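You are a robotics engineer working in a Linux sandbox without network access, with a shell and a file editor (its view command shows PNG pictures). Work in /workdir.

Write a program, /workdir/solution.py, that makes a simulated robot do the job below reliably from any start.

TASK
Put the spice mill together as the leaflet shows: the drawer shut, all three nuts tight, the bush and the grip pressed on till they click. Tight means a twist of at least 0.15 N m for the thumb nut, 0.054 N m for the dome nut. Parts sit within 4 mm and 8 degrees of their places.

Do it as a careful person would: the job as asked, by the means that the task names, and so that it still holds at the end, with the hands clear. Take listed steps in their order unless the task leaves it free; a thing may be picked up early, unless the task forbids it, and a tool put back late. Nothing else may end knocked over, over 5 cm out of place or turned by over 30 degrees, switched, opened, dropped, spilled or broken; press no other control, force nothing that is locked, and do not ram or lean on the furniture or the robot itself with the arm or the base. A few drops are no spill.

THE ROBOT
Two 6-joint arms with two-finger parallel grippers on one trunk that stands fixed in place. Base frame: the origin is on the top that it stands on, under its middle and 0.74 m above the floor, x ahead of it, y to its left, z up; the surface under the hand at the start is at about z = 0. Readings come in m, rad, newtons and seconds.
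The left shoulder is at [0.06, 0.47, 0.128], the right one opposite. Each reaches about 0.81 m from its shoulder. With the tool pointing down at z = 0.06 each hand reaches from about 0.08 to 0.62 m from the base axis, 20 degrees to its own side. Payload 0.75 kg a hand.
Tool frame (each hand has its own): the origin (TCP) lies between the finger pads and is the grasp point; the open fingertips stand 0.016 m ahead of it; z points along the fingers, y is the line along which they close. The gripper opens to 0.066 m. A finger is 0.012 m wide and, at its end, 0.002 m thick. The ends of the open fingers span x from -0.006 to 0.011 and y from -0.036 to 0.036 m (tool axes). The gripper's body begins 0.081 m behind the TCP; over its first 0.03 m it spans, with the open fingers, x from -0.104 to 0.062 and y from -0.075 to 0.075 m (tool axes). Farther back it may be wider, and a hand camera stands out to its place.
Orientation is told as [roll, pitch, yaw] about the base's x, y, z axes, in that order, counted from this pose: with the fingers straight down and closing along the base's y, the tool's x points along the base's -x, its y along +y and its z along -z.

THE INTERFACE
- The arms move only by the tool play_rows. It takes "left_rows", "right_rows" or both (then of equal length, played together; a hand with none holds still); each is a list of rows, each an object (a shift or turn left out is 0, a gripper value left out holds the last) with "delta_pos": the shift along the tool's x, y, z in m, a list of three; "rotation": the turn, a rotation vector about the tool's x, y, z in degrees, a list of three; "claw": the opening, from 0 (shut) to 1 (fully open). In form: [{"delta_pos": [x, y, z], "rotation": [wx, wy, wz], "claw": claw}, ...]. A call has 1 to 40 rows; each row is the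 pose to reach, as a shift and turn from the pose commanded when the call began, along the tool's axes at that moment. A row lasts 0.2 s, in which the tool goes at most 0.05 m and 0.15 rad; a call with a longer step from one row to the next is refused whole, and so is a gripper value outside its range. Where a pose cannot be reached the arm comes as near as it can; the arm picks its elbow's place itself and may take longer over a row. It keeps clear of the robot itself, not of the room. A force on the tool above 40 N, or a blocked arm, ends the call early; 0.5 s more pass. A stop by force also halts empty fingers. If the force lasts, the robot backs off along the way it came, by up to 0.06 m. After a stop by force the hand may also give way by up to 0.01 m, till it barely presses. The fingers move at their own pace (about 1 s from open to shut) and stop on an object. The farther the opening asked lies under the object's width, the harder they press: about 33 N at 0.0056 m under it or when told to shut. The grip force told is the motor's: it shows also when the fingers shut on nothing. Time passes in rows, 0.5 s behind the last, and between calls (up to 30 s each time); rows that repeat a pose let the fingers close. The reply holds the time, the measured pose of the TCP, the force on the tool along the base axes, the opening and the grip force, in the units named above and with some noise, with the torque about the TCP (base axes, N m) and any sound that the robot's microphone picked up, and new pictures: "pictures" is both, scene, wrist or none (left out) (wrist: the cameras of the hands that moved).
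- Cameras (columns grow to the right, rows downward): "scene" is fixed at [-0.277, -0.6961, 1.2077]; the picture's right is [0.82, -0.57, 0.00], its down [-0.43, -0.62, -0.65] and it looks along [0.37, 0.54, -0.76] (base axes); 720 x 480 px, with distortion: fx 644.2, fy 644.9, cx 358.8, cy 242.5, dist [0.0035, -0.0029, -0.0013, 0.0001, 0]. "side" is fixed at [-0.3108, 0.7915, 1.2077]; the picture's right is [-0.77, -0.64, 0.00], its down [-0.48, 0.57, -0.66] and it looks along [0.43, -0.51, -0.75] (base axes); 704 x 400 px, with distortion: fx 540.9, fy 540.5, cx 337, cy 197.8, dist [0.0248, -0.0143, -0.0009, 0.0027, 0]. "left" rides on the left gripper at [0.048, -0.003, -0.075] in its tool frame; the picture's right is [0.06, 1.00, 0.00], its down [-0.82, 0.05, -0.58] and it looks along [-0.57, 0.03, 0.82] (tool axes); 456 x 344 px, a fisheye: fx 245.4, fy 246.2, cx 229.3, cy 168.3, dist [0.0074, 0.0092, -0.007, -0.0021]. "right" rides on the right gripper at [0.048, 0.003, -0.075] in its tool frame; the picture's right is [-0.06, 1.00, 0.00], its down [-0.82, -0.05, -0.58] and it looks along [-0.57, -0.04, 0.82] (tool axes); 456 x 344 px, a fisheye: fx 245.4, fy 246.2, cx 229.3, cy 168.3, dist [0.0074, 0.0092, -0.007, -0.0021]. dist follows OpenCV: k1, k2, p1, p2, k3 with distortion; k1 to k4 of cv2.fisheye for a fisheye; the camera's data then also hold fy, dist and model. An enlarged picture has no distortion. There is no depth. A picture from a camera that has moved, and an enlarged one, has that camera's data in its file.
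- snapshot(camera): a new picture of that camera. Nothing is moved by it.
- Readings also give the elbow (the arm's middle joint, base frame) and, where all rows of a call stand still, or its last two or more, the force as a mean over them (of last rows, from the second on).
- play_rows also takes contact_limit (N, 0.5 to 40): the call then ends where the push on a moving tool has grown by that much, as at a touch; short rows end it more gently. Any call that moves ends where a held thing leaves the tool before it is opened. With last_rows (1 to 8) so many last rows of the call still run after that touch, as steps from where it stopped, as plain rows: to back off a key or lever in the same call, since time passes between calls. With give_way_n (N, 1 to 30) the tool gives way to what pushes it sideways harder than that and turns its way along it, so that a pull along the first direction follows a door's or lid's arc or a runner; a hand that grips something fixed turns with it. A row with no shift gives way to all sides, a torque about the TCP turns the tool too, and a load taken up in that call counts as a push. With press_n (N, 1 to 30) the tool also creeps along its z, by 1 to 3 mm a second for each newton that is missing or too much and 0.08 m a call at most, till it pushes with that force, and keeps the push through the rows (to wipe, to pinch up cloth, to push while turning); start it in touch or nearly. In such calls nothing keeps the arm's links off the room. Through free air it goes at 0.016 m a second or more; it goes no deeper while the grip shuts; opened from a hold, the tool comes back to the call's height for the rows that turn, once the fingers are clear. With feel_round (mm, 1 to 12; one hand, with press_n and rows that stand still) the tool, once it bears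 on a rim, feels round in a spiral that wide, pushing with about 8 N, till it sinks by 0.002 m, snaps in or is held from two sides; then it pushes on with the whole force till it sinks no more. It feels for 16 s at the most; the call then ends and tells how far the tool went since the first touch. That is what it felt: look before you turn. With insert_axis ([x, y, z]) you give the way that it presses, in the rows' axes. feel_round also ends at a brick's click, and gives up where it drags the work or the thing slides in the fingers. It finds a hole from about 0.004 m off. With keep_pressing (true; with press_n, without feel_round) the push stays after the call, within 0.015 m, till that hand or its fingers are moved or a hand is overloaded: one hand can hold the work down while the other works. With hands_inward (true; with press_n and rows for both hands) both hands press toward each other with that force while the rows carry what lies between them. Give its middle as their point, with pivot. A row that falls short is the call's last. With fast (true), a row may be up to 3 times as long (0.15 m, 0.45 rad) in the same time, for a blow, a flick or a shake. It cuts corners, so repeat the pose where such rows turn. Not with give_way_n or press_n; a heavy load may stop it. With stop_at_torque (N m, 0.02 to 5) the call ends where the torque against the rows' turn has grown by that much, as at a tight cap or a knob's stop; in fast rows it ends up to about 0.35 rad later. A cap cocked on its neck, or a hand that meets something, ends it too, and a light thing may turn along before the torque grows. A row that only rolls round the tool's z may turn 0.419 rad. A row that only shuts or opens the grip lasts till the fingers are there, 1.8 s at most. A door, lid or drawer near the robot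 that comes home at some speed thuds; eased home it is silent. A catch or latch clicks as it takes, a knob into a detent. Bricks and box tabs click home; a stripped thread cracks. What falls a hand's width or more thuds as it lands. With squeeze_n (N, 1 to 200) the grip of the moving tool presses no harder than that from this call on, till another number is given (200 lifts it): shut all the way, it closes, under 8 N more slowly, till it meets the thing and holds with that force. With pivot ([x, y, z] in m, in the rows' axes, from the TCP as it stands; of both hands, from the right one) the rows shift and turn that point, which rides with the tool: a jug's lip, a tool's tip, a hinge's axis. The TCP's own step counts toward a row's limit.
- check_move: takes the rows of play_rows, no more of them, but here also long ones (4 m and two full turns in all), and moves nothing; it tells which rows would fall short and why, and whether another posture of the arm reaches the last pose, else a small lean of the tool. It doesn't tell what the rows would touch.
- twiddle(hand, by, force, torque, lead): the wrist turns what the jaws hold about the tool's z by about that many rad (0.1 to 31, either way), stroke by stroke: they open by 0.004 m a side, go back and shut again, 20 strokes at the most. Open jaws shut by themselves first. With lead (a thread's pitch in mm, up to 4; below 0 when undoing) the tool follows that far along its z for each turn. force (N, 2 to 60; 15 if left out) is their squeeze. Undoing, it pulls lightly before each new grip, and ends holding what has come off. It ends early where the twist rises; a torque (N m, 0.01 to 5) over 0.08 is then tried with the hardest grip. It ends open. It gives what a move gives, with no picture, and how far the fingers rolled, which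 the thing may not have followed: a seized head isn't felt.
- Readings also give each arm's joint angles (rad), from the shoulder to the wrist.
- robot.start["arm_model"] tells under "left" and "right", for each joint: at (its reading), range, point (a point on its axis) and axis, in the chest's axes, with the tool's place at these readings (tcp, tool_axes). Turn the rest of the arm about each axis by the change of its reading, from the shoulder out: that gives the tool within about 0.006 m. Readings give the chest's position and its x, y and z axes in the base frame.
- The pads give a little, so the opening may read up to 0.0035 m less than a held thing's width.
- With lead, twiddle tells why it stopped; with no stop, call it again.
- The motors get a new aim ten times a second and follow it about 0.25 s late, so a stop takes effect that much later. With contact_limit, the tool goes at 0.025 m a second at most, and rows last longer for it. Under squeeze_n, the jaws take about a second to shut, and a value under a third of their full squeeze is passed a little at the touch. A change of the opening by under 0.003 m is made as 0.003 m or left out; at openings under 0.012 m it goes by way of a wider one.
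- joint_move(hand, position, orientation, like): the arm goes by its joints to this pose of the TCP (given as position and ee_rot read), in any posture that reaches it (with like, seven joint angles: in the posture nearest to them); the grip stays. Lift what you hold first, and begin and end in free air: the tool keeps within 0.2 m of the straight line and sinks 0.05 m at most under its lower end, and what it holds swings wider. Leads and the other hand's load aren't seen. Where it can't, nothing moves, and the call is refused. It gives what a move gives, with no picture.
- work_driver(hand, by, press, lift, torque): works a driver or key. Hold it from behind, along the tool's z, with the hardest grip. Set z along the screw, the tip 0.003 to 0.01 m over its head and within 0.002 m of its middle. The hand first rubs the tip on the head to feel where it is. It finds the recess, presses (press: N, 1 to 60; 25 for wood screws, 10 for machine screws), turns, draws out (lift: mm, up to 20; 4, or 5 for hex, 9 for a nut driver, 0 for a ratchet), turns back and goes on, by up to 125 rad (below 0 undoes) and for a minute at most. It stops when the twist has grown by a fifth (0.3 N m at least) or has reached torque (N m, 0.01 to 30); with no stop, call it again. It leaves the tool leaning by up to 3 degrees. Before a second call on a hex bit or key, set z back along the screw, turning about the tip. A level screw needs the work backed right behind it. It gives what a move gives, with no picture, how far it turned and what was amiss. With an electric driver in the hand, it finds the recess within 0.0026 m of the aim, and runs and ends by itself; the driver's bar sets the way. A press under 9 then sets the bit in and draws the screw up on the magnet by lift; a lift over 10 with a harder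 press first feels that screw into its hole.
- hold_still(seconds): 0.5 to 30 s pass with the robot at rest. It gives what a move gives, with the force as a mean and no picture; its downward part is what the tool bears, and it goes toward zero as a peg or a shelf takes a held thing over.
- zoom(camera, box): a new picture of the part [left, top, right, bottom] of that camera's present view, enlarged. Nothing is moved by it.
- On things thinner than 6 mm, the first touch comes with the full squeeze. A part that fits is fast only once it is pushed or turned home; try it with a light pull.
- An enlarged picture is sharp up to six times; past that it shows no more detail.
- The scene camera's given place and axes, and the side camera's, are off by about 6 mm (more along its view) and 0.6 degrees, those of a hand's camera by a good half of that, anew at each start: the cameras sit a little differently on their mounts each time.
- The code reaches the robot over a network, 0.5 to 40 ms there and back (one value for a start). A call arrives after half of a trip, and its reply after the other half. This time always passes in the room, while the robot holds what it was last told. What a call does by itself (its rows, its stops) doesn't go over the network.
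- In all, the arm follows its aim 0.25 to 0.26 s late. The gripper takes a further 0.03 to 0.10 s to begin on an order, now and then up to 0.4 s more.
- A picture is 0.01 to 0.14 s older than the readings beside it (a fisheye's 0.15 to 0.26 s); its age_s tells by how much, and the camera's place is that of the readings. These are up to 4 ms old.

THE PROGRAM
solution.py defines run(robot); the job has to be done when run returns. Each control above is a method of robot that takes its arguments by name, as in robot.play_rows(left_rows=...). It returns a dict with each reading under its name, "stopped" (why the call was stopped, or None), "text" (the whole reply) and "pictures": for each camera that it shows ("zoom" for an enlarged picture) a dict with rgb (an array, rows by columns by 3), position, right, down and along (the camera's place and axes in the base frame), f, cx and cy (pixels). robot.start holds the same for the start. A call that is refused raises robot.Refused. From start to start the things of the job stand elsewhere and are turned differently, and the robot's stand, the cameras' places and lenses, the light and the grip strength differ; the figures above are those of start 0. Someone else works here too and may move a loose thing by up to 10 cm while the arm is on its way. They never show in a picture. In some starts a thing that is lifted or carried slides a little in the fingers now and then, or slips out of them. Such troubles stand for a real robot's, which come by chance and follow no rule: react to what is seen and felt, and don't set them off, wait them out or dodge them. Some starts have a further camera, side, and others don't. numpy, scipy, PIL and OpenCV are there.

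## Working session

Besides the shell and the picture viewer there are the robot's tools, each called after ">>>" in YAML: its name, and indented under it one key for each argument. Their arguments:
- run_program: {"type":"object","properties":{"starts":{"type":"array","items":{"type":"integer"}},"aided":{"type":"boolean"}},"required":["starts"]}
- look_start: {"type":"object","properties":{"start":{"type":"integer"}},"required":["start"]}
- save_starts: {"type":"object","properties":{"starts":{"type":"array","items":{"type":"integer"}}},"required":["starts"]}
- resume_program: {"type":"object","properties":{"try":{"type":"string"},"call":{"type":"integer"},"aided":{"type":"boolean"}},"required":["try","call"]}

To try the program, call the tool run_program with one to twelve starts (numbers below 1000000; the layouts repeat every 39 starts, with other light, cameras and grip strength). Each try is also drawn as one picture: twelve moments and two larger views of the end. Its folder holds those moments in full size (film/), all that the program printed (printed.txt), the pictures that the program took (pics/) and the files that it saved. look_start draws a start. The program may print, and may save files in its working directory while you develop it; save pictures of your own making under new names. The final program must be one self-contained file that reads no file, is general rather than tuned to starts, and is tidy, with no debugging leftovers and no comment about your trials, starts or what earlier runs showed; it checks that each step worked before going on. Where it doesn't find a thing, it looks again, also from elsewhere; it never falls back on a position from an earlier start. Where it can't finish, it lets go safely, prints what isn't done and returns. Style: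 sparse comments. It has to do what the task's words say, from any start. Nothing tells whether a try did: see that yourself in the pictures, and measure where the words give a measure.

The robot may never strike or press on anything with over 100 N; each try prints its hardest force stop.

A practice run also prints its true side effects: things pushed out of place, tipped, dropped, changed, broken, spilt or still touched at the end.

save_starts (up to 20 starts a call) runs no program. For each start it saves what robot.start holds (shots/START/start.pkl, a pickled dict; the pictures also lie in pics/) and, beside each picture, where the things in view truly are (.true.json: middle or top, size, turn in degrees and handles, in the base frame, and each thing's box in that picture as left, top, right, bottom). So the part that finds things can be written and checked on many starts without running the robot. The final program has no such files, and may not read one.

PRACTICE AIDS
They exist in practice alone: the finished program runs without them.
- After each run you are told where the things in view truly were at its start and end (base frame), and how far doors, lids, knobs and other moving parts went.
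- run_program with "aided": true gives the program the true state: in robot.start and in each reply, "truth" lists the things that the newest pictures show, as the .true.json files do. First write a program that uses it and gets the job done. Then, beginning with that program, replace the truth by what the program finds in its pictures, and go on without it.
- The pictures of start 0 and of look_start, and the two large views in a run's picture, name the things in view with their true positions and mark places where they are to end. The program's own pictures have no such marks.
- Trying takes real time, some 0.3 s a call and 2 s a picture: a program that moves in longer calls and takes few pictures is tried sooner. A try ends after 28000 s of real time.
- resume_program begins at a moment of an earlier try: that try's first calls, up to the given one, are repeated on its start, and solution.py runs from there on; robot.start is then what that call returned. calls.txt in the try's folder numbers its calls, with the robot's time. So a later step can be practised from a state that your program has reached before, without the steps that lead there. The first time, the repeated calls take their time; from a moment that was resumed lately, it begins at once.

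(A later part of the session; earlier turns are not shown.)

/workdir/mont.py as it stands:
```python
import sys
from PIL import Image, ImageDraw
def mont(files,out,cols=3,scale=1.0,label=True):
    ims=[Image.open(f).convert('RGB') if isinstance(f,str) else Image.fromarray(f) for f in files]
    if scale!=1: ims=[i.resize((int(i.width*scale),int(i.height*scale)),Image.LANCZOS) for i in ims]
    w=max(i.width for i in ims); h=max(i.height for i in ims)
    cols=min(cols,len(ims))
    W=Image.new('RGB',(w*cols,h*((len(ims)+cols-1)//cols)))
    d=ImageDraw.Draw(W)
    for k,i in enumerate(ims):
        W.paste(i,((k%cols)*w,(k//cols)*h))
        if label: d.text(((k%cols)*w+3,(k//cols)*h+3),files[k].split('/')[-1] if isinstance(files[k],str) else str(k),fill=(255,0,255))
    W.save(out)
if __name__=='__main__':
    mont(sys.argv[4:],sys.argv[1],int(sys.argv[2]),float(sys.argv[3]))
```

View /workdir/runs/050_start323/film.png

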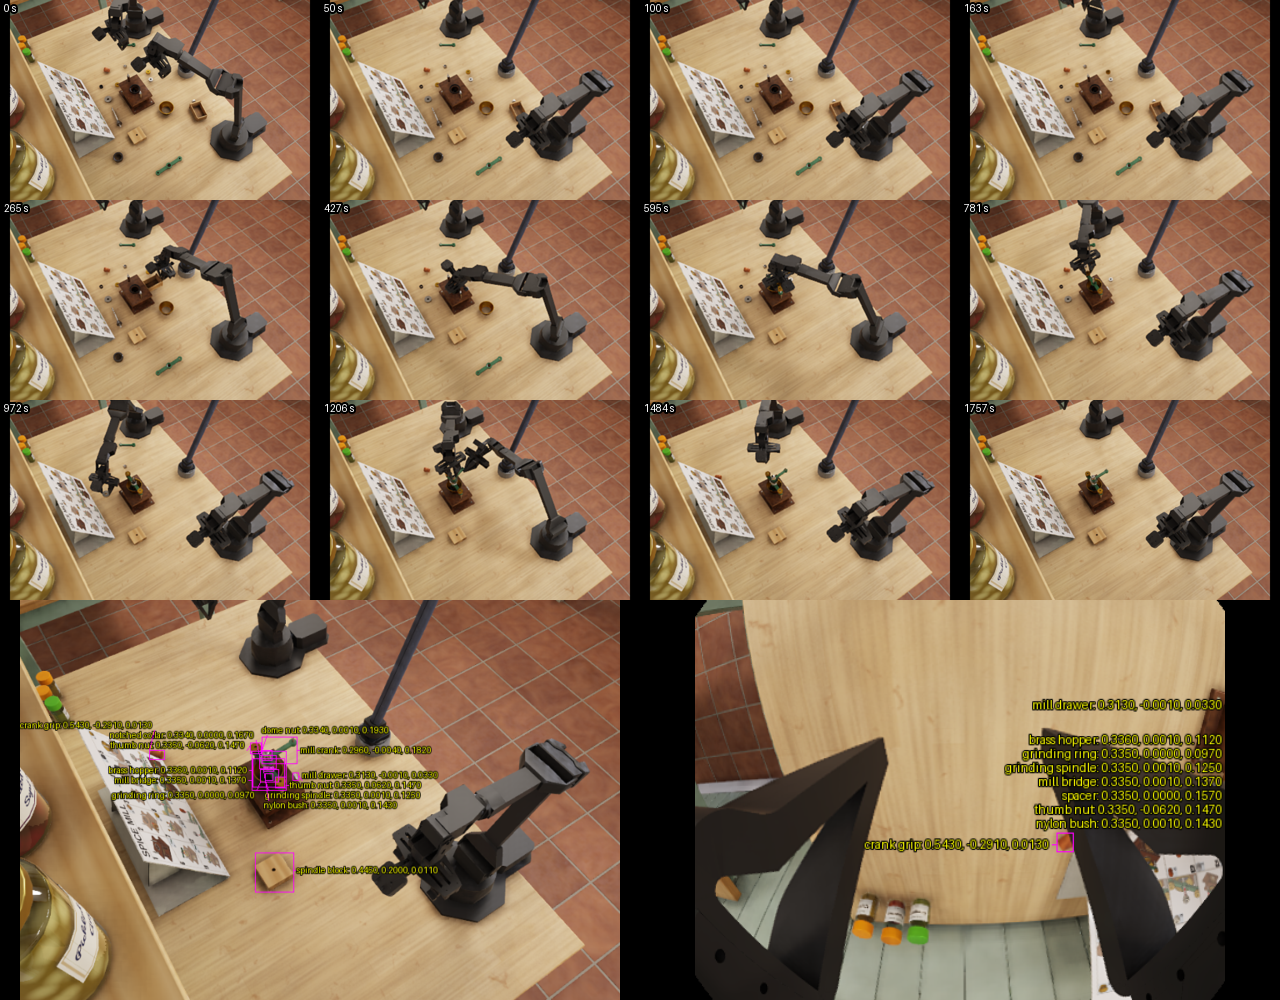

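```bash
cd /workdir && md5sum solution.py old/solution_final_b.py && wc -l solution.py && ls runs | tail -20 && ls runs/050_start323/pics | sed -n 1,400p | grep -E '^(8[89]|9)' | tr '\n' ' '
```

```text
14185ef92b302a4d4050e241dba2fad9  solution.py
14185ef92b302a4d4050e241dba2fad9  old/solution_final_b.py
2410 solution.py
046_start262
046_start263
046_start265
046_start271
046_start272
047_start249
048_start249
049_start249
050_start314
050_start315
050_start317
050_start318
050_start323
050_start324
050_start328
050_start336
050_start342
050_start344
050_start345
050_start347
908_zoom.json 908_zoom.png 910_zoom.json 910_zoom.png 912_zoom.json 912_zoom.png 915_zoom.json 915_zoom.png 918_zoom.json 918_zoom.png 930_zoom.json 930_zoom.png 932_zoom.json 932_zoom.png 934_zoom.json 934_zoom.png 955_zoom.json 955_zoom.png 973_zoom.json 973_zoom.png 997_zoom.json 997_zoom.png 
```

```bash
cd /workdir && cat src/steps.py
```

```text
# ---------------------------------------------------------------- the job

STROKE, THREAD = 2.5, 32
# A nut's height (mm) over its seat, when it meets its thread's tip and once that has entered it.
ON_TIP, ON_CHAMFER, ON_THREAD = 11, 9.6, 7.6
AXIS = PAD * EZ
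SWEEP = [Block(45, None, (185, 280)), Block(122, None, (275, 350)), Block(60, None, (350, 450))]
SHUT = shift(-0.05, 0, 0.012)
PIN = (0.0803, 0, 0.008)
AWAY = -math.pi / 2


def upright(z, y=0.0):
    return [shift(0, y * MM, z * MM) @ t for t in turns(24)]


def lifted(T, mm):
    return shift(z=mm * MM) @ T


def at(T, p):
    return pose(T[:3, :3], p)


class Job(Hands):
    def fitted(self, kind):
        return next(p for p in self.parts if p.kind is kind and p.fitted)

    @property
    def tip(self):
        return apply(self.fitted(SPINDLE).T, (0, 0, LENGTH))

    @property
    def clicks(self):
        return self.heard('snap') - self.heard('pop')

    def bring(self, kind, seat):
        for _ in range(16):
            for _ in range(2):
                if self.lost_near is not None or not self.loose(kind):
                    self.find()
            if not self.loose(kind):
                raise Unfinished('the %s was not found' % kind.name)
            part, way, final = self.plan(min(self.loose(kind), key=lambda p: norm(p.middle - 5 * seat.poses[0][:3, 3])), seat)
            if not self.take(way.arm, part, way.grasp, way.start):
                continue
            if final:
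                self.hover(way.arm, seat, way.goal)
                return way.arm, way.goal
            self.lay(way.arm, way.goal, 10)
        raise Trouble('no way to take the %s to its place' % kind.name)

    def leave(self, arm, goal, height=0.06):
        part = arm.held
        part.fitted = True
        self.release(arm, height)
        part.T = goal

    def over_spindle(self, arm, goal, play, depth, mm):
        self.sight_spindle(arm, self.fitted(SPINDLE), play)
        self.enter(arm, at(goal, self.tip), depth, mm, 2.0)

    def drawer(self):
        """Slides the drawer more than half in, its nose dipping to the floor of the slot."""
        arm, goal = self.bring(DRAWER, Seat([shift(-0.033) @ SHUT], 61, -EX))
        for y, z, dip in ((0, 1.3, 1.2), (0, 1.3, 2.5), (2, 1.3, 1.5), (-2, 1.3, 1.5), (0, 3, 1.5)):
            lane = shift(0, y * MM, z * MM) @ goal @ pose(ry(dip * DEG))
            outside = shift(-0.061, 0, 0.002) @ lane
            self.poise(arm, outside, 0.7, 0.7, (0.086, 0, 0))
            self.feed(arm, shift(-0.061) @ lane, EZ, 0, 2)
            if self.feed(arm, lane, -EX, push=6) < 0.004:
                return self.leave(arm, at(goal, [self.place(arm.held)[0, 3], *goal[1:3, 3]]))
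            arm.go(arm.line(outside @ arm.grasp), speed=0.4, rest=2)
            self.check_hold(arm)
        arm.go(arm.line(shift(-0.005, 0, 0.02) @ arm.T), speed=0.4)
        raise Trouble('the drawer does not go in')

    def shut_drawer(self):
        drawer = self.fitted(DRAWER)
        blocks, stations = self.obstacles([drawer]), [lifted(T, mm) for T in (drawer.T, SHUT) for mm in (0, 55)]
        ways = [(self.cost(arm, [T @ grasp.T for T in stations], 0.032, blocks) + grasp.cost, arm, grasp)
                for arm in self.arms for grasp in DRAWER.grasps]
        cost, arm, grasp = min(ways, key=first)
        if cost == math.inf:
            raise Trouble('no way to shut the drawer')
        self.park(self.other(arm))
        self.travel(arm, arm.solve(lifted(drawer.T, 55) @ grasp.T), claw=OPEN)
        drawer.T = shift(self.sight_drawer(arm)) @ SHUT
        if not self.pinch(arm, drawer, grasp):
            raise Trouble('the fingers missed the knob')
        self.feed(arm, SHUT, -EX, -0.004, 12 + 6 * min(self.failures, 3), 0.012)
        self.leave(arm, shift(self.place(drawer)[0, 3] - SHUT[0, 3]) @ SHUT, 0.07)
        arm.claw(OPEN)
        drawer.T = shift(self.sight_drawer(arm)) @ SHUT
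        if drawer.T[0, 3] < SHUT[0, 3] - 0.002:
            raise Trouble('the drawer is not shut')

    def sight_drawer(self, arm):
        """How far the drawer is from shut."""
        drawer = self.fitted(DRAWER)
        view, others = arm.zoom(apply(drawer.T, [(-0.028, -0.03, 0), (0, 0.03, 0.04)]), 0.01), self.bodies(arm, HEART, drawer)
        front, C = [DRAWER.shape[0], DRAWER.shape[3]], inv(arm.camera)
        guesses = [C @ shift(x * MM) @ drawer.T for x in (-6, -3, 0, 3)]
        T, _, score = max((fit(view, front, T, others, (3, 1, 0.5), (0.5, 0.5, 1), np.eye(3)) for T in guesses), key=lambda f: f[2])
        if score < 0.1:
            raise Trouble('the drawer is not to be seen')
        say('  drawer', score, six(offset(drawer.T, arm.camera @ T)), ((arm.camera @ T)[0, 3] - SHUT[0, 3]) * 1000)
        return (arm.camera @ T)[0, 3] - SHUT[0, 3]

    def spindle(self):
        arm, goal = self.bring(SPINDLE, Seat(upright(56), 40))
        goal = self.sight_frame(arm, HEART) @ goal
        arm.go(arm.line(lifted(goal, 45) @ arm.grasp), speed=0.5)
        self.enter(arm, lifted(goal, 17), 8)
        self.home(arm, goal, 5, 6)
        self.leave(arm, goal)
        self.check_spindle(arm)

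    def check_spindle(self, arm):
        """Makes sure that the spindle stands in the mill; one that has fallen over on it counts as loose again."""
        spindle, pivot, shots = self.fitted(SPINDLE), np.array([0, 0, 0.085]), []
        for _ in self.outlooks(arm, pivot + 0.05 * EZ, ((0, 38, 0.24), (35, 35, 0.24), (-35, 35, 0.24), (0, 55, 0.3))):
            if self.sight_spindle(arm, spindle, 12)[1] > 0.2:
                return
            shots.append((arm.zoom([pivot + 0.03 * EZ], 0.11), inv(arm.camera), self.bodies(arm, HEART, spindle)))
        shown = lambda T: sum(coarse(view, SPINDLE.shape, C @ T, others, 12)[1] for view, C, others in shots)
        leans = [rz(a * DEG) @ ry(b * DEG) for a in range(0, 360, 10) for b in range(30, 80, 10)]
        fallen = max((pose(R, pivot) @ shift(z=-0.027) for R in leans), key=shown)
        say('  fallen?', len(shots), shown(spindle.T), shown(fallen), tilt(fallen))
        if len(shots) > 1 and shown(fallen) > 1.2 * shown(spindle.T):
            spindle.T, spindle.fitted = fallen, False
            raise Trouble('the spindle has fallen over')

    def ring(self):
        arm, goal = self.bring(RING, Seat(upright(88), 105))
        goal = self.sight_frame(arm, HEART) @ goal
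        self.over_spindle(arm, goal, 20, 12, 2)
        self.enter(arm, lifted(goal, 6.5), 4)
        self.home(arm, goal, 2)
        self.leave(arm, goal, 0.12)

    def hopper(self):
        arm, goal = self.bring(HOPPER, Seat(upright(94.5), 99))
        goal = self.sight_frame(arm, HEART) @ goal
        self.over_spindle(arm, goal, 20, 12, 3)
        self.enter(arm, lifted(goal, 12.3), 6)
        self.home(arm, goal, 2)
        self.leave(arm, goal)

    def bridge(self):
        arm, goal = self.bring(BRIDGE, Seat([shift(z=0.1323) @ pose(rz(a * DEG)) for a in (90, -90)], 61))
        goal = self.sight_frame(arm, (0, 0, 0.12)) @ goal
        self.over_spindle(arm, goal, 20, 12, 1)
        self.enter(arm, lifted(goal, 19.1), 7, 0.4, np.array([1, 1, 0.4]))
        self.home(arm, goal, 2)
        self.fitted(SPINDLE).T = shift(z=0.056)
        self.leave(arm, goal, 0.075)

    def start_nut(self, arm, goal):
        """Sets the held nut on its thread with the wrist wound back, and gives it a first turn."""
        nut = arm.held
        for k, aside in enumerate(SEARCH):
            if k:
                arm.nudge(0.015 * EZ, speed=0.4)
                self.check_hold(arm)
            yaw = bearing(self.place(nut)[:3, 0])
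            for share in np.linspace(1, 0, 9):
                T = pose(rz(yaw + (arm.wound + STROKE) * share), goal[:3, 3] + aside)
                q = arm.solve(lifted(T, ON_TIP + 11) @ arm.grasp)
                if q is not None and q[2] > BEND + 0.25 and SIGN[arm.side] * q[5] < arm.wound + 0.5:
                    break
            if q is None or not arm.go([q], speed=0.8) or not self.poise(arm, lifted(T, ON_TIP + 3), 0.4, 0.7):
                break
            depth = self.feed(arm, T, EZ, 0, 3, 0.004)
            for radius in (1.5, 2.5):
                if depth > ON_THREAD * MM:
                    self.rub(arm, radius, 0)
                    depth = self.feed(arm, T, EZ, 0, 3, 0.003)
            if depth < (ON_CHAMFER + 0.2 * k) * MM:
                nut.T, nut.fitted = goal, True
                self.nut, arm.held, arm.carrying = (arm, nut), None, None
                arm.roll(STROKE - arm.wound, squeeze_n=10, stop_at_torque=0.1)
                say('  caught', ((arm.T @ inv(arm.grasp))[2, 3] - goal[2, 3]) * 1000)
                return arm.relax()
        raise Trouble('the %s does not catch its thread' % nut.kind.name)

    def over_nut(self, arm, seat, height):
        """The tool's pose with the fingertips so high (mm) over a nut's seat, as upright as the arm's reach allows."""
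        for lean in np.arange(20) * DEG:
            T = pose(attitude(arm.heading(seat), lean), seat + (height + 10 * lean) * MM * EZ) @ shift(*-AXIS)
            q = arm.solve(T)
            if q is not None and q[2] > BEND + 0.32:
                return T
        raise Trouble('the nut is out of reach')

    def wind_back(self, centre, height):
        """Brings the open fingers round the newest nut for a stroke, from above if they have lost it; gives the tool's pose."""
        arm, nut = self.nut
        T, wide = self.over_nut(arm, centre, height), nut.kind.width + 0.008
        if norm(arm.error(T, AXIS)[0] / [8, 8, 14]) > MM:
            arm.claw(wide)
            self.rise(arm, 0.03)
            self.travel(arm, arm.solve(self.over_nut(arm, centre, 40)))
            arm.go(arm.line(T), speed=0.4)
        arm.roll(-STROKE - arm.wound, claw=wide)
        if norm(arm.error(T, AXIS)[0] / [1.5, 1.5, 2]) > MM:
            arm.settle(T @ pose(rz(arm.wound)), AXIS, np.array([1, 1, 1.8]), 1.5, 0.008 * EZ)
        return T

    def screw(self, squeeze, twist, idle=0.0):
        """Runs the newest nut down and tightens it, while its bolt turns along by idle. An early stop counts only if it lasts."""
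        arm, nut = self.nut
        seat, stops, misses = nut.T[:3, 3], 0, 0
        centre, floor = seat, 5.5 if nut.kind is THUMB_NUT else 4
        on_nut = lambda: nut.kind.width - 0.0035 < arm.opening < nut.kind.width + 0.0002
        for _ in range(20):
            T = self.wind_back(centre, floor + max(0, 4.5 - 0.18 * nut.turned))
            start = arm.wound
            going = arm.roll(STROKE - start, 2.8 if nut.turned < 20 else 1.4, claw=0, squeeze_n=10, stop_at_torque=0.08)
            misses = misses + 1 if arm.opening < nut.kind.width / 3 and norm(arm.error(T, AXIS)[0]) < 0.008 else 0
            if misses == 3:
                self.nut = None
                self.lose(nut, HEART)
                raise Trouble('the %s has come off' % nut.kind.name)
            if not on_nut():
                centre, floor = seat, np.clip(floor + np.sign(arm.opening - nut.kind.width), 2, 7)
                continue
            nut.turned += arm.wound - start
            if going:
                centre, stops = seat + np.clip(apply(arm.T, AXIS) - seat, -0.003, 0.003) * [1, 1, 0], 0
                continue
            arm.roll(-arm.wound, claw=nut.kind.width + 0.008)
            arm.settle(T, AXIS, np.array([1.2, 1.2, 1.8]), 2, 0.008 * EZ)
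            going = arm.roll(1.0, 0.35, claw=0, squeeze_n=squeeze, stop_at_torque=twist)
            nut.turned += arm.wound
            if not going and 'torque' in arm.stopped and on_nut():
                stops += 1
                say('  tight after', nut.turned / 2 / math.pi, arm.stopped)
                if nut.turned > THREAD + idle or stops == 3:
                    return
        raise Trouble('the %s does not get tight' % nut.kind.name)

    def let_go(self):
        arm, nut = self.nut
        arm.relax()
        arm.claw(nut.kind.width + 0.008)
        self.rise(arm, 0.06)
        self.nut = None

    def thumb_nut(self):
        if not self.nut:
            y = min(POSTS, key=lambda y: sum(p.T[1, 3] * y > 0 for p in self.parts if p.kind is THUMB_NUT and p.fitted))
            arm, goal = self.bring(THUMB_NUT, Seat(upright(140.4, y), 12))
            self.start_nut(arm, self.sight_frame(arm, goal[:3, 3]) @ goal)
        self.screw(30, 0.25)
        self.let_go()

    def bush(self):
        arm, goal = self.bring(BUSH, Seat(upright(135), 59))
        goal = self.sight_frame(arm, (0, 0, 0.12)) @ goal
        self.over_spindle(arm, goal, 8, 26, 0.4)
        self.enter(arm, lifted(goal, 7.2), 4)
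        self.home(arm, goal, 0.5)
        self.fitted(SPINDLE).T = shift(z=0.056)
        self.leave(arm, goal)

    def press_bush(self):
        if self.clicks < 1:
            self.press(self.fitted(BUSH), 0.016, 1, 50)
        if self.clicks < 1:
            raise Trouble('the bush does not click')

    def on_spindle(self, arm, goal):
        """Centres the goal on the spindle as the camera sees it, and notes how the square is turned."""
        spindle = self.fitted(SPINDLE)
        spindle.T = shift(z=0.056)
        view = self.sight_spindle(arm, spindle, 3)[0]
        self.square = self.square + flats(view, inv(arm.camera) @ shift(*apply(spindle.T, (0, 0, 0.127))))
        return at(goal, [*self.tip[:2], goal[2, 3]])

    def washer(self, kind, z):
        arm, goal = self.bring(kind, Seat(upright(z), 194 - z))
        goal = self.on_spindle(arm, goal)
        self.enter(arm, lifted(goal, 193 - z), 16, 0.4, 2.0)
        self.home(arm, goal, 0)
        self.leave(arm, goal)

    def spacer(self):
        self.washer(SPACER, 151)

    def collar(self):
        self.washer(COLLAR, 162)

    def crank(self):
        arm, goal = self.bring(CRANK, Seat([pose(rz(self.square.argmax() * DEG), (0, 0, 0.171)) @ t for t in turns(4)], 23))
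        goal = self.on_spindle(arm, goal)
        goal = goal @ pose(rz(wrap(self.square.argmax() * DEG - bearing(goal[:3, 0]), math.pi / 2)))
        self.enter(arm, lifted(goal, 22), 15, 0.4, 1.0, 10)
        self.home(arm, goal, 0)
        self.leave(arm, at(pose(rz(bearing(self.place(arm.held)[:3, 0]))), goal[:3, 3]))

    def bar_crank(self, helper):
        """Puts the helper's shut fingers in the crank's way; tells the bearing at which the crank comes to rest."""
        crank, blocks, stops = bearing(self.fitted(CRANK).T[:3, 0]), self.blocks(helper) + SWEEP, []
        for swing, skew, lean in itertools.product(range(-75, 76, 15), (0, -25, 25), (60, 70, 80)):
            a = helper.heading(HEART) + math.pi + swing * DEG
            if abs(wrap(a - crank)) > 30 * DEG:
                T = pinch(rz(a) @ [80, 0, 0] + [0, 0, 172], attitude(a + math.pi + skew * DEG, lean * DEG), 10)
                stops.append((self.cost(helper, [T, T @ shift(z=-0.04)], 0, blocks) + abs(skew) / 25, a, T))
        cost, a, T = min(stops, key=first)
        if cost == math.inf:
            raise Trouble('no way to hold the crank')
        self.travel(helper, helper.solve(T @ shift(z=-0.04)), claw=0)
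        helper.go(helper.line(T), speed=0.5)
        helper.settle(T, PAD, 2, 3)
        return a + 10 * DEG

    def wind(self, angle):
        """Turns the spindle clockwise by the dome nut."""
        arm, nut = self.nut
        for _ in range(6):
            if angle > 2 * DEG:
                self.wind_back(nut.T[:3, 3], 4)
                start = arm.wound
                arm.roll(min(angle, 2 * STROKE), 1.0, claw=0, squeeze_n=10, rest=1)
                angle -= arm.wound - start

    def sight_crank(self, arm):
        """Finds where the crank points, first near where it did and then all round."""
        crank = self.fitted(CRANK)
        for span in (12, 180, 12):
            near = span < 180
            view = arm.zoom(apply(crank.T, crank.kind.points), 0.01) if near else arm.zoom([crank.T[:3, 3]], 0.1)
            C, others, ahead = inv(arm.camera), self.bodies(arm, HEART, crank), bearing(crank.T[:3, 0])
            guesses = [pose(rz(ahead + a * DEG) @ ry(2 * DEG), (0, 0, 0.171)) for a in range(-span, span + 1, 3)]
            guesses.sort(key=lambda T: -coarse(view, CRANK.shape, C @ T, others, 10 if near else 6)[1])
            T, _, score = max((fit(view, CRANK.shape, C @ T, others, (1.5, 1.5, 1), (1, 2, 5), T[:3, :3], 4) for T in guesses[:3]),
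                              key=lambda f: f[2])
            say('  pin', score, six(offset(crank.T, arm.camera @ T)), math.degrees(bearing((arm.camera @ T)[:3, 0])))
            if score > 0.15:
                crank.T = arm.camera @ T
                if near:
                    return True
        return False

    def find_crank(self):
        for arm in sorted(self.arms, key=lambda arm: norm(arm.T[:2, 3])):
            self.park(self.other(arm))
            for _ in self.outlooks(arm, self.fitted(CRANK).T[:3, 3], ((0, 35, 0.24), (25, 45, 0.26), (-25, 45, 0.26))):
                if self.sight_crank(arm):
                    return
        raise Trouble('the crank is not to be seen')

    def dome_nut(self):
        if self.nut:
            self.find_crank()
            arm = self.nut[0]
        else:
            arm, goal = self.bring(DOME_NUT, Seat(upright(183), 10))
            goal = self.on_spindle(arm, goal)
        helper, crank = self.other(arm), self.fitted(CRANK)
        rest = self.bar_crank(helper)
        if not self.nut:
            self.start_nut(arm, goal)
        self.screw(12, 0.1, (bearing(crank.T[:3, 0]) - rest) % (2 * math.pi))
        crank.T = at(pose(rz(rest)), crank.T[:3, 3])
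        helper.go(helper.line(helper.T @ shift(z=-0.04)), speed=0.5)
        self.park(helper)
        self.wind((rest - AWAY) % (2 * math.pi))
        crank.T = at(pose(rz(AWAY)), crank.T[:3, 3])
        self.let_go()

    def grip(self):
        self.find_crank()
        crank = self.fitted(CRANK)
        arm, goal = self.bring(GRIP, Seat([shift(*apply(crank.T, PIN)) @ t for t in turns(24)], 17))
        self.sight_crank(arm)
        if norm(apply(crank.T, PIN) - goal[:3, 3]) > 0.03:
            raise Trouble('the crank has turned')
        goal = at(goal, apply(crank.T, PIN))
        self.enter(arm, lifted(goal, 16), 8, 0.4, 1.5)
        self.home(arm, lifted(goal, 1), 0)
        self.leave(arm, self.place(arm.held))

    def press_grip(self):
        """Pressing the grip can lever the bush out of its click; the collar passes a push on to it."""
        for kind, opening, play, most in ((GRIP, 0, 5, min(35 + 5 * self.failures, 50)), (COLLAR, 0.032, 1, 50)):
            if self.clicks < 2:
                self.press(self.fitted(kind), opening, play, most)
        if self.clicks < 2:
            raise Trouble('the grip does not click')

    def aim_crank(self):
        """Sets the crank as the leaflet shows it, by shutting the fingers gently round the grip where that should be."""
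        grip, crank = self.fitted(GRIP), self.fitted(CRANK)
        for _ in range(24):
            now = bearing(grip.T[:3, 3])
            a = now + np.clip(wrap(AWAY - now), -10 * DEG, 10 * DEG)
            goal, blocks = pose(rz(a - now)) @ grip.T, self.obstacles([grip])
            tools = [pinch(goal[:3, 3] / MM + 24 * EZ, attitude(a + math.pi + swing * DEG, lean * DEG), 5)
                     for swing in (0, -20, 20, 180) for lean in range(0, 41, 5)]
            ways = [(self.cost(arm, [T, lifted(T, 45)], OPEN, blocks) + 3 * T[2, 2], arm, T) for arm in self.arms for T in tools]
            cost, arm, T = min(ways, key=first)
            if cost == math.inf:
                raise Trouble('no way to turn the crank')
            self.park(self.other(arm))
            self.travel(arm, arm.solve(lifted(T, 45)), claw=OPEN)
            self.sight_fitted(arm, grip, 10)
            crank.T = pose(rz(bearing(grip.T[:3, 3]) - bearing(crank.T[:3, 0]))) @ crank.T
            say('  aim', math.degrees(bearing(grip.T[:3, 3])))
            if abs(wrap(AWAY - bearing(grip.T[:3, 3]))) < 1.5 * DEG:
                return
            if abs(wrap(a - bearing(grip.T[:3, 3]))) < 11 * DEG:
                arm.go(arm.line(T), speed=0.5)
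                arm.settle(T, PAD, 1, 2)
                arm.claw(0, squeeze_n=5)
                arm.claw(OPEN)
                self.rise(arm, 0.05)
                grip.T = goal
        raise Trouble('the crank does not stay as the leaflet shows it')

    def withdraw(self):
        for arm in self.arms:
            self.park(arm)

    STEPS = ['settle_in', 'survey', 'drawer', 'shut_drawer', 'spindle', 'ring', 'hopper', 'bridge', 'thumb_nut', 'thumb_nut',
             'bush', 'press_bush', 'spacer', 'collar', 'crank', 'dome_nut', 'grip', 'press_grip', 'aim_crank', 'withdraw']

    def attempt(self, step):
        for self.failures in range(8):
            try:
                return step()
            except Unfinished:
                raise
            except Exception as trouble:
                say('TROUBLE', trouble if isinstance(trouble, Trouble) else traceback.format_exc()[-900:])
                reason = trouble
            if self.tried is not None:
                self.shunned, self.tried = self.shunned + [self.tried] * (1 + self.failures), None
            self.free_hands()
        raise Unfinished(reason)
```

```bash
cd /workdir && P=runs/050_start323/pics && python3 mont.py v/x.png 3 0.85 $P/908_zoom.png $P/910_zoom.png $P/912_zoom.png $P/915_zoom.png $P/918_zoom.png $P/930_zoom.png $P/932_zoom.png $P/934_zoom.png $P/955_zoom.png && sed -n 800,935p runs/050_start323/calls.txt | cut -c1-220
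```

```text
800 1161.5 s play_rows
801 1162.5 s play_rows
802 1163.4 s play_rows
803 1164.4 s play_rows
804 1165.3 s play_rows
805 1169.7 s play_rows
806 1173.3 s play_rows
807 1177.2 s play_rows
808 1180.7 s play_rows
809 1181.7 s play_rows
810 1182.6 s play_rows
811 1183.6 s play_rows
812 1187.7 s play_rows
813 1191.3 s play_rows
814 1195.4 s play_rows
815 1199.1 s play_rows
816 1200.1 s play_rows
817 1201.0 s play_rows
818 1205.5 s play_rows
819 1209.1 s play_rows
820 1210.0 s play_rows
821 1211.0 s play_rows
822 1211.9 s play_rows
823 1212.8 s play_rows
824 1219.4 s play_rows
825 1222.9 s play_rows
826 1223.9 s play_rows
827 1230.4 s play_rows
828 1233.9 s play_rows
829 1237.5 s play_rows
830 1238.3 s joint_move
831 1239.6 s play_rows
832 1244.3 s play_rows
833 1245.1 s joint_move
834 1246.2 s play_rows
835 1256.5 s play_rows
836 1259.1 s play_rows
837 1268.0 s play_rows
838 1271.8 s play_rows
839 1272.7 s play_rows
840 1273.7 s play_rows
841 1275.6 s play_rows
842 1276.3 s play_rows
843 1277.3 s play_rows
844 1278.8 s play_rows
845 1283.2 s play_rows
846 1284.6 s play_rows
847 1285.6 s hold_still
848 1285.6 s zoom
849 1287.0 s hold_still
850 1287.1 s zoom
851 1289.4 s hold_still
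852 1289.4 s zoom
853 1295.0 s play_rows
854 1296.0 s hold_still
855 1296.0 s zoom
856 1298.9 s play_rows
857 1300.0 s hold_still
858 1300.0 s zoom
859 1302.6 s play_rows
860 1303.6 s play_rows
861 1304.5 s play_rows
862 1305.4 s play_rows
863 1306.4 s play_rows
864 1307.3 s play_rows
865 1308.2 s play_rows
866 1309.2 s play_rows
867 1310.7 s play_rows
868 1316.8 s play_rows
869 1317.8 s hold_still
870 1317.8 s zoom
871 1319.6 s hold_still
872 1319.7 s zoom
873 1323.2 s hold_still
874 1323.2 s zoom
875 1324.9 s play_rows
876 1325.6 s play_rows
877 1326.6 s play_rows
878 1327.5 s play_rows
879 1328.5 s play_rows
880 1329.4 s play_rows
881 1330.3 s play_rows
882 1331.3 s play_rows
883 1332.0 s play_rows
884 1333.0 s play_rows
885 1333.7 s play_rows
886 1334.4 s play_rows
887 1335.2 s play_rows
888 1335.9 s play_rows
889 1336.9 s play_rows
890 1338.4 s play_rows
891 1339.4 s play_rows
892 1342.8 s play_rows
893 1343.8 s hold_still
894 1343.8 s zoom
895 1345.0 s play_rows
896 1346.4 s play_rows
897 1347.3 s play_rows
898 1348.2 s play_rows
899 1349.2 s play_rows
900 1349.9 s play_rows
901 1351.1 s play_rows
902 1352.0 s play_rows
903 1353.0 s play_rows
904 1354.1 s play_rows
905 1355.2 s play_rows
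906 1356.6 s play_rows
907 1357.3 s play_rows
908 1358.8 s play_rows
909 1361.8 s play_rows
910 1362.9 s play_rows
911 1363.9 s hold_still
912 1363.9 s zoom
913 1365.3 s play_rows
914 1366.4 s play_rows
915 1367.2 s play_rows
916 1368.3 s play_rows
917 1369.3 s play_rows
918 1370.3 s play_rows
919 1371.2 s play_rows
920 1372.1 s play_rows
921 1373.1 s play_rows
922 1374.0 s play_rows
923 1375.0 s play_rows
924 1375.8 s joint_move
925 1376.5 s play_rows
926 1377.8 s play_rows
927 1378.6 s play_rows
928 1379.5 s play_rows
929 1380.5 s play_rows
930 1381.2 s play_rows
931 1382.1 s play_rows
932 1383.1 s play_rows
933 1384.2 s play_rows
934 1385.8 s play_rows
935 1386.8 s hold_still
```

View /workdir/v/x.png

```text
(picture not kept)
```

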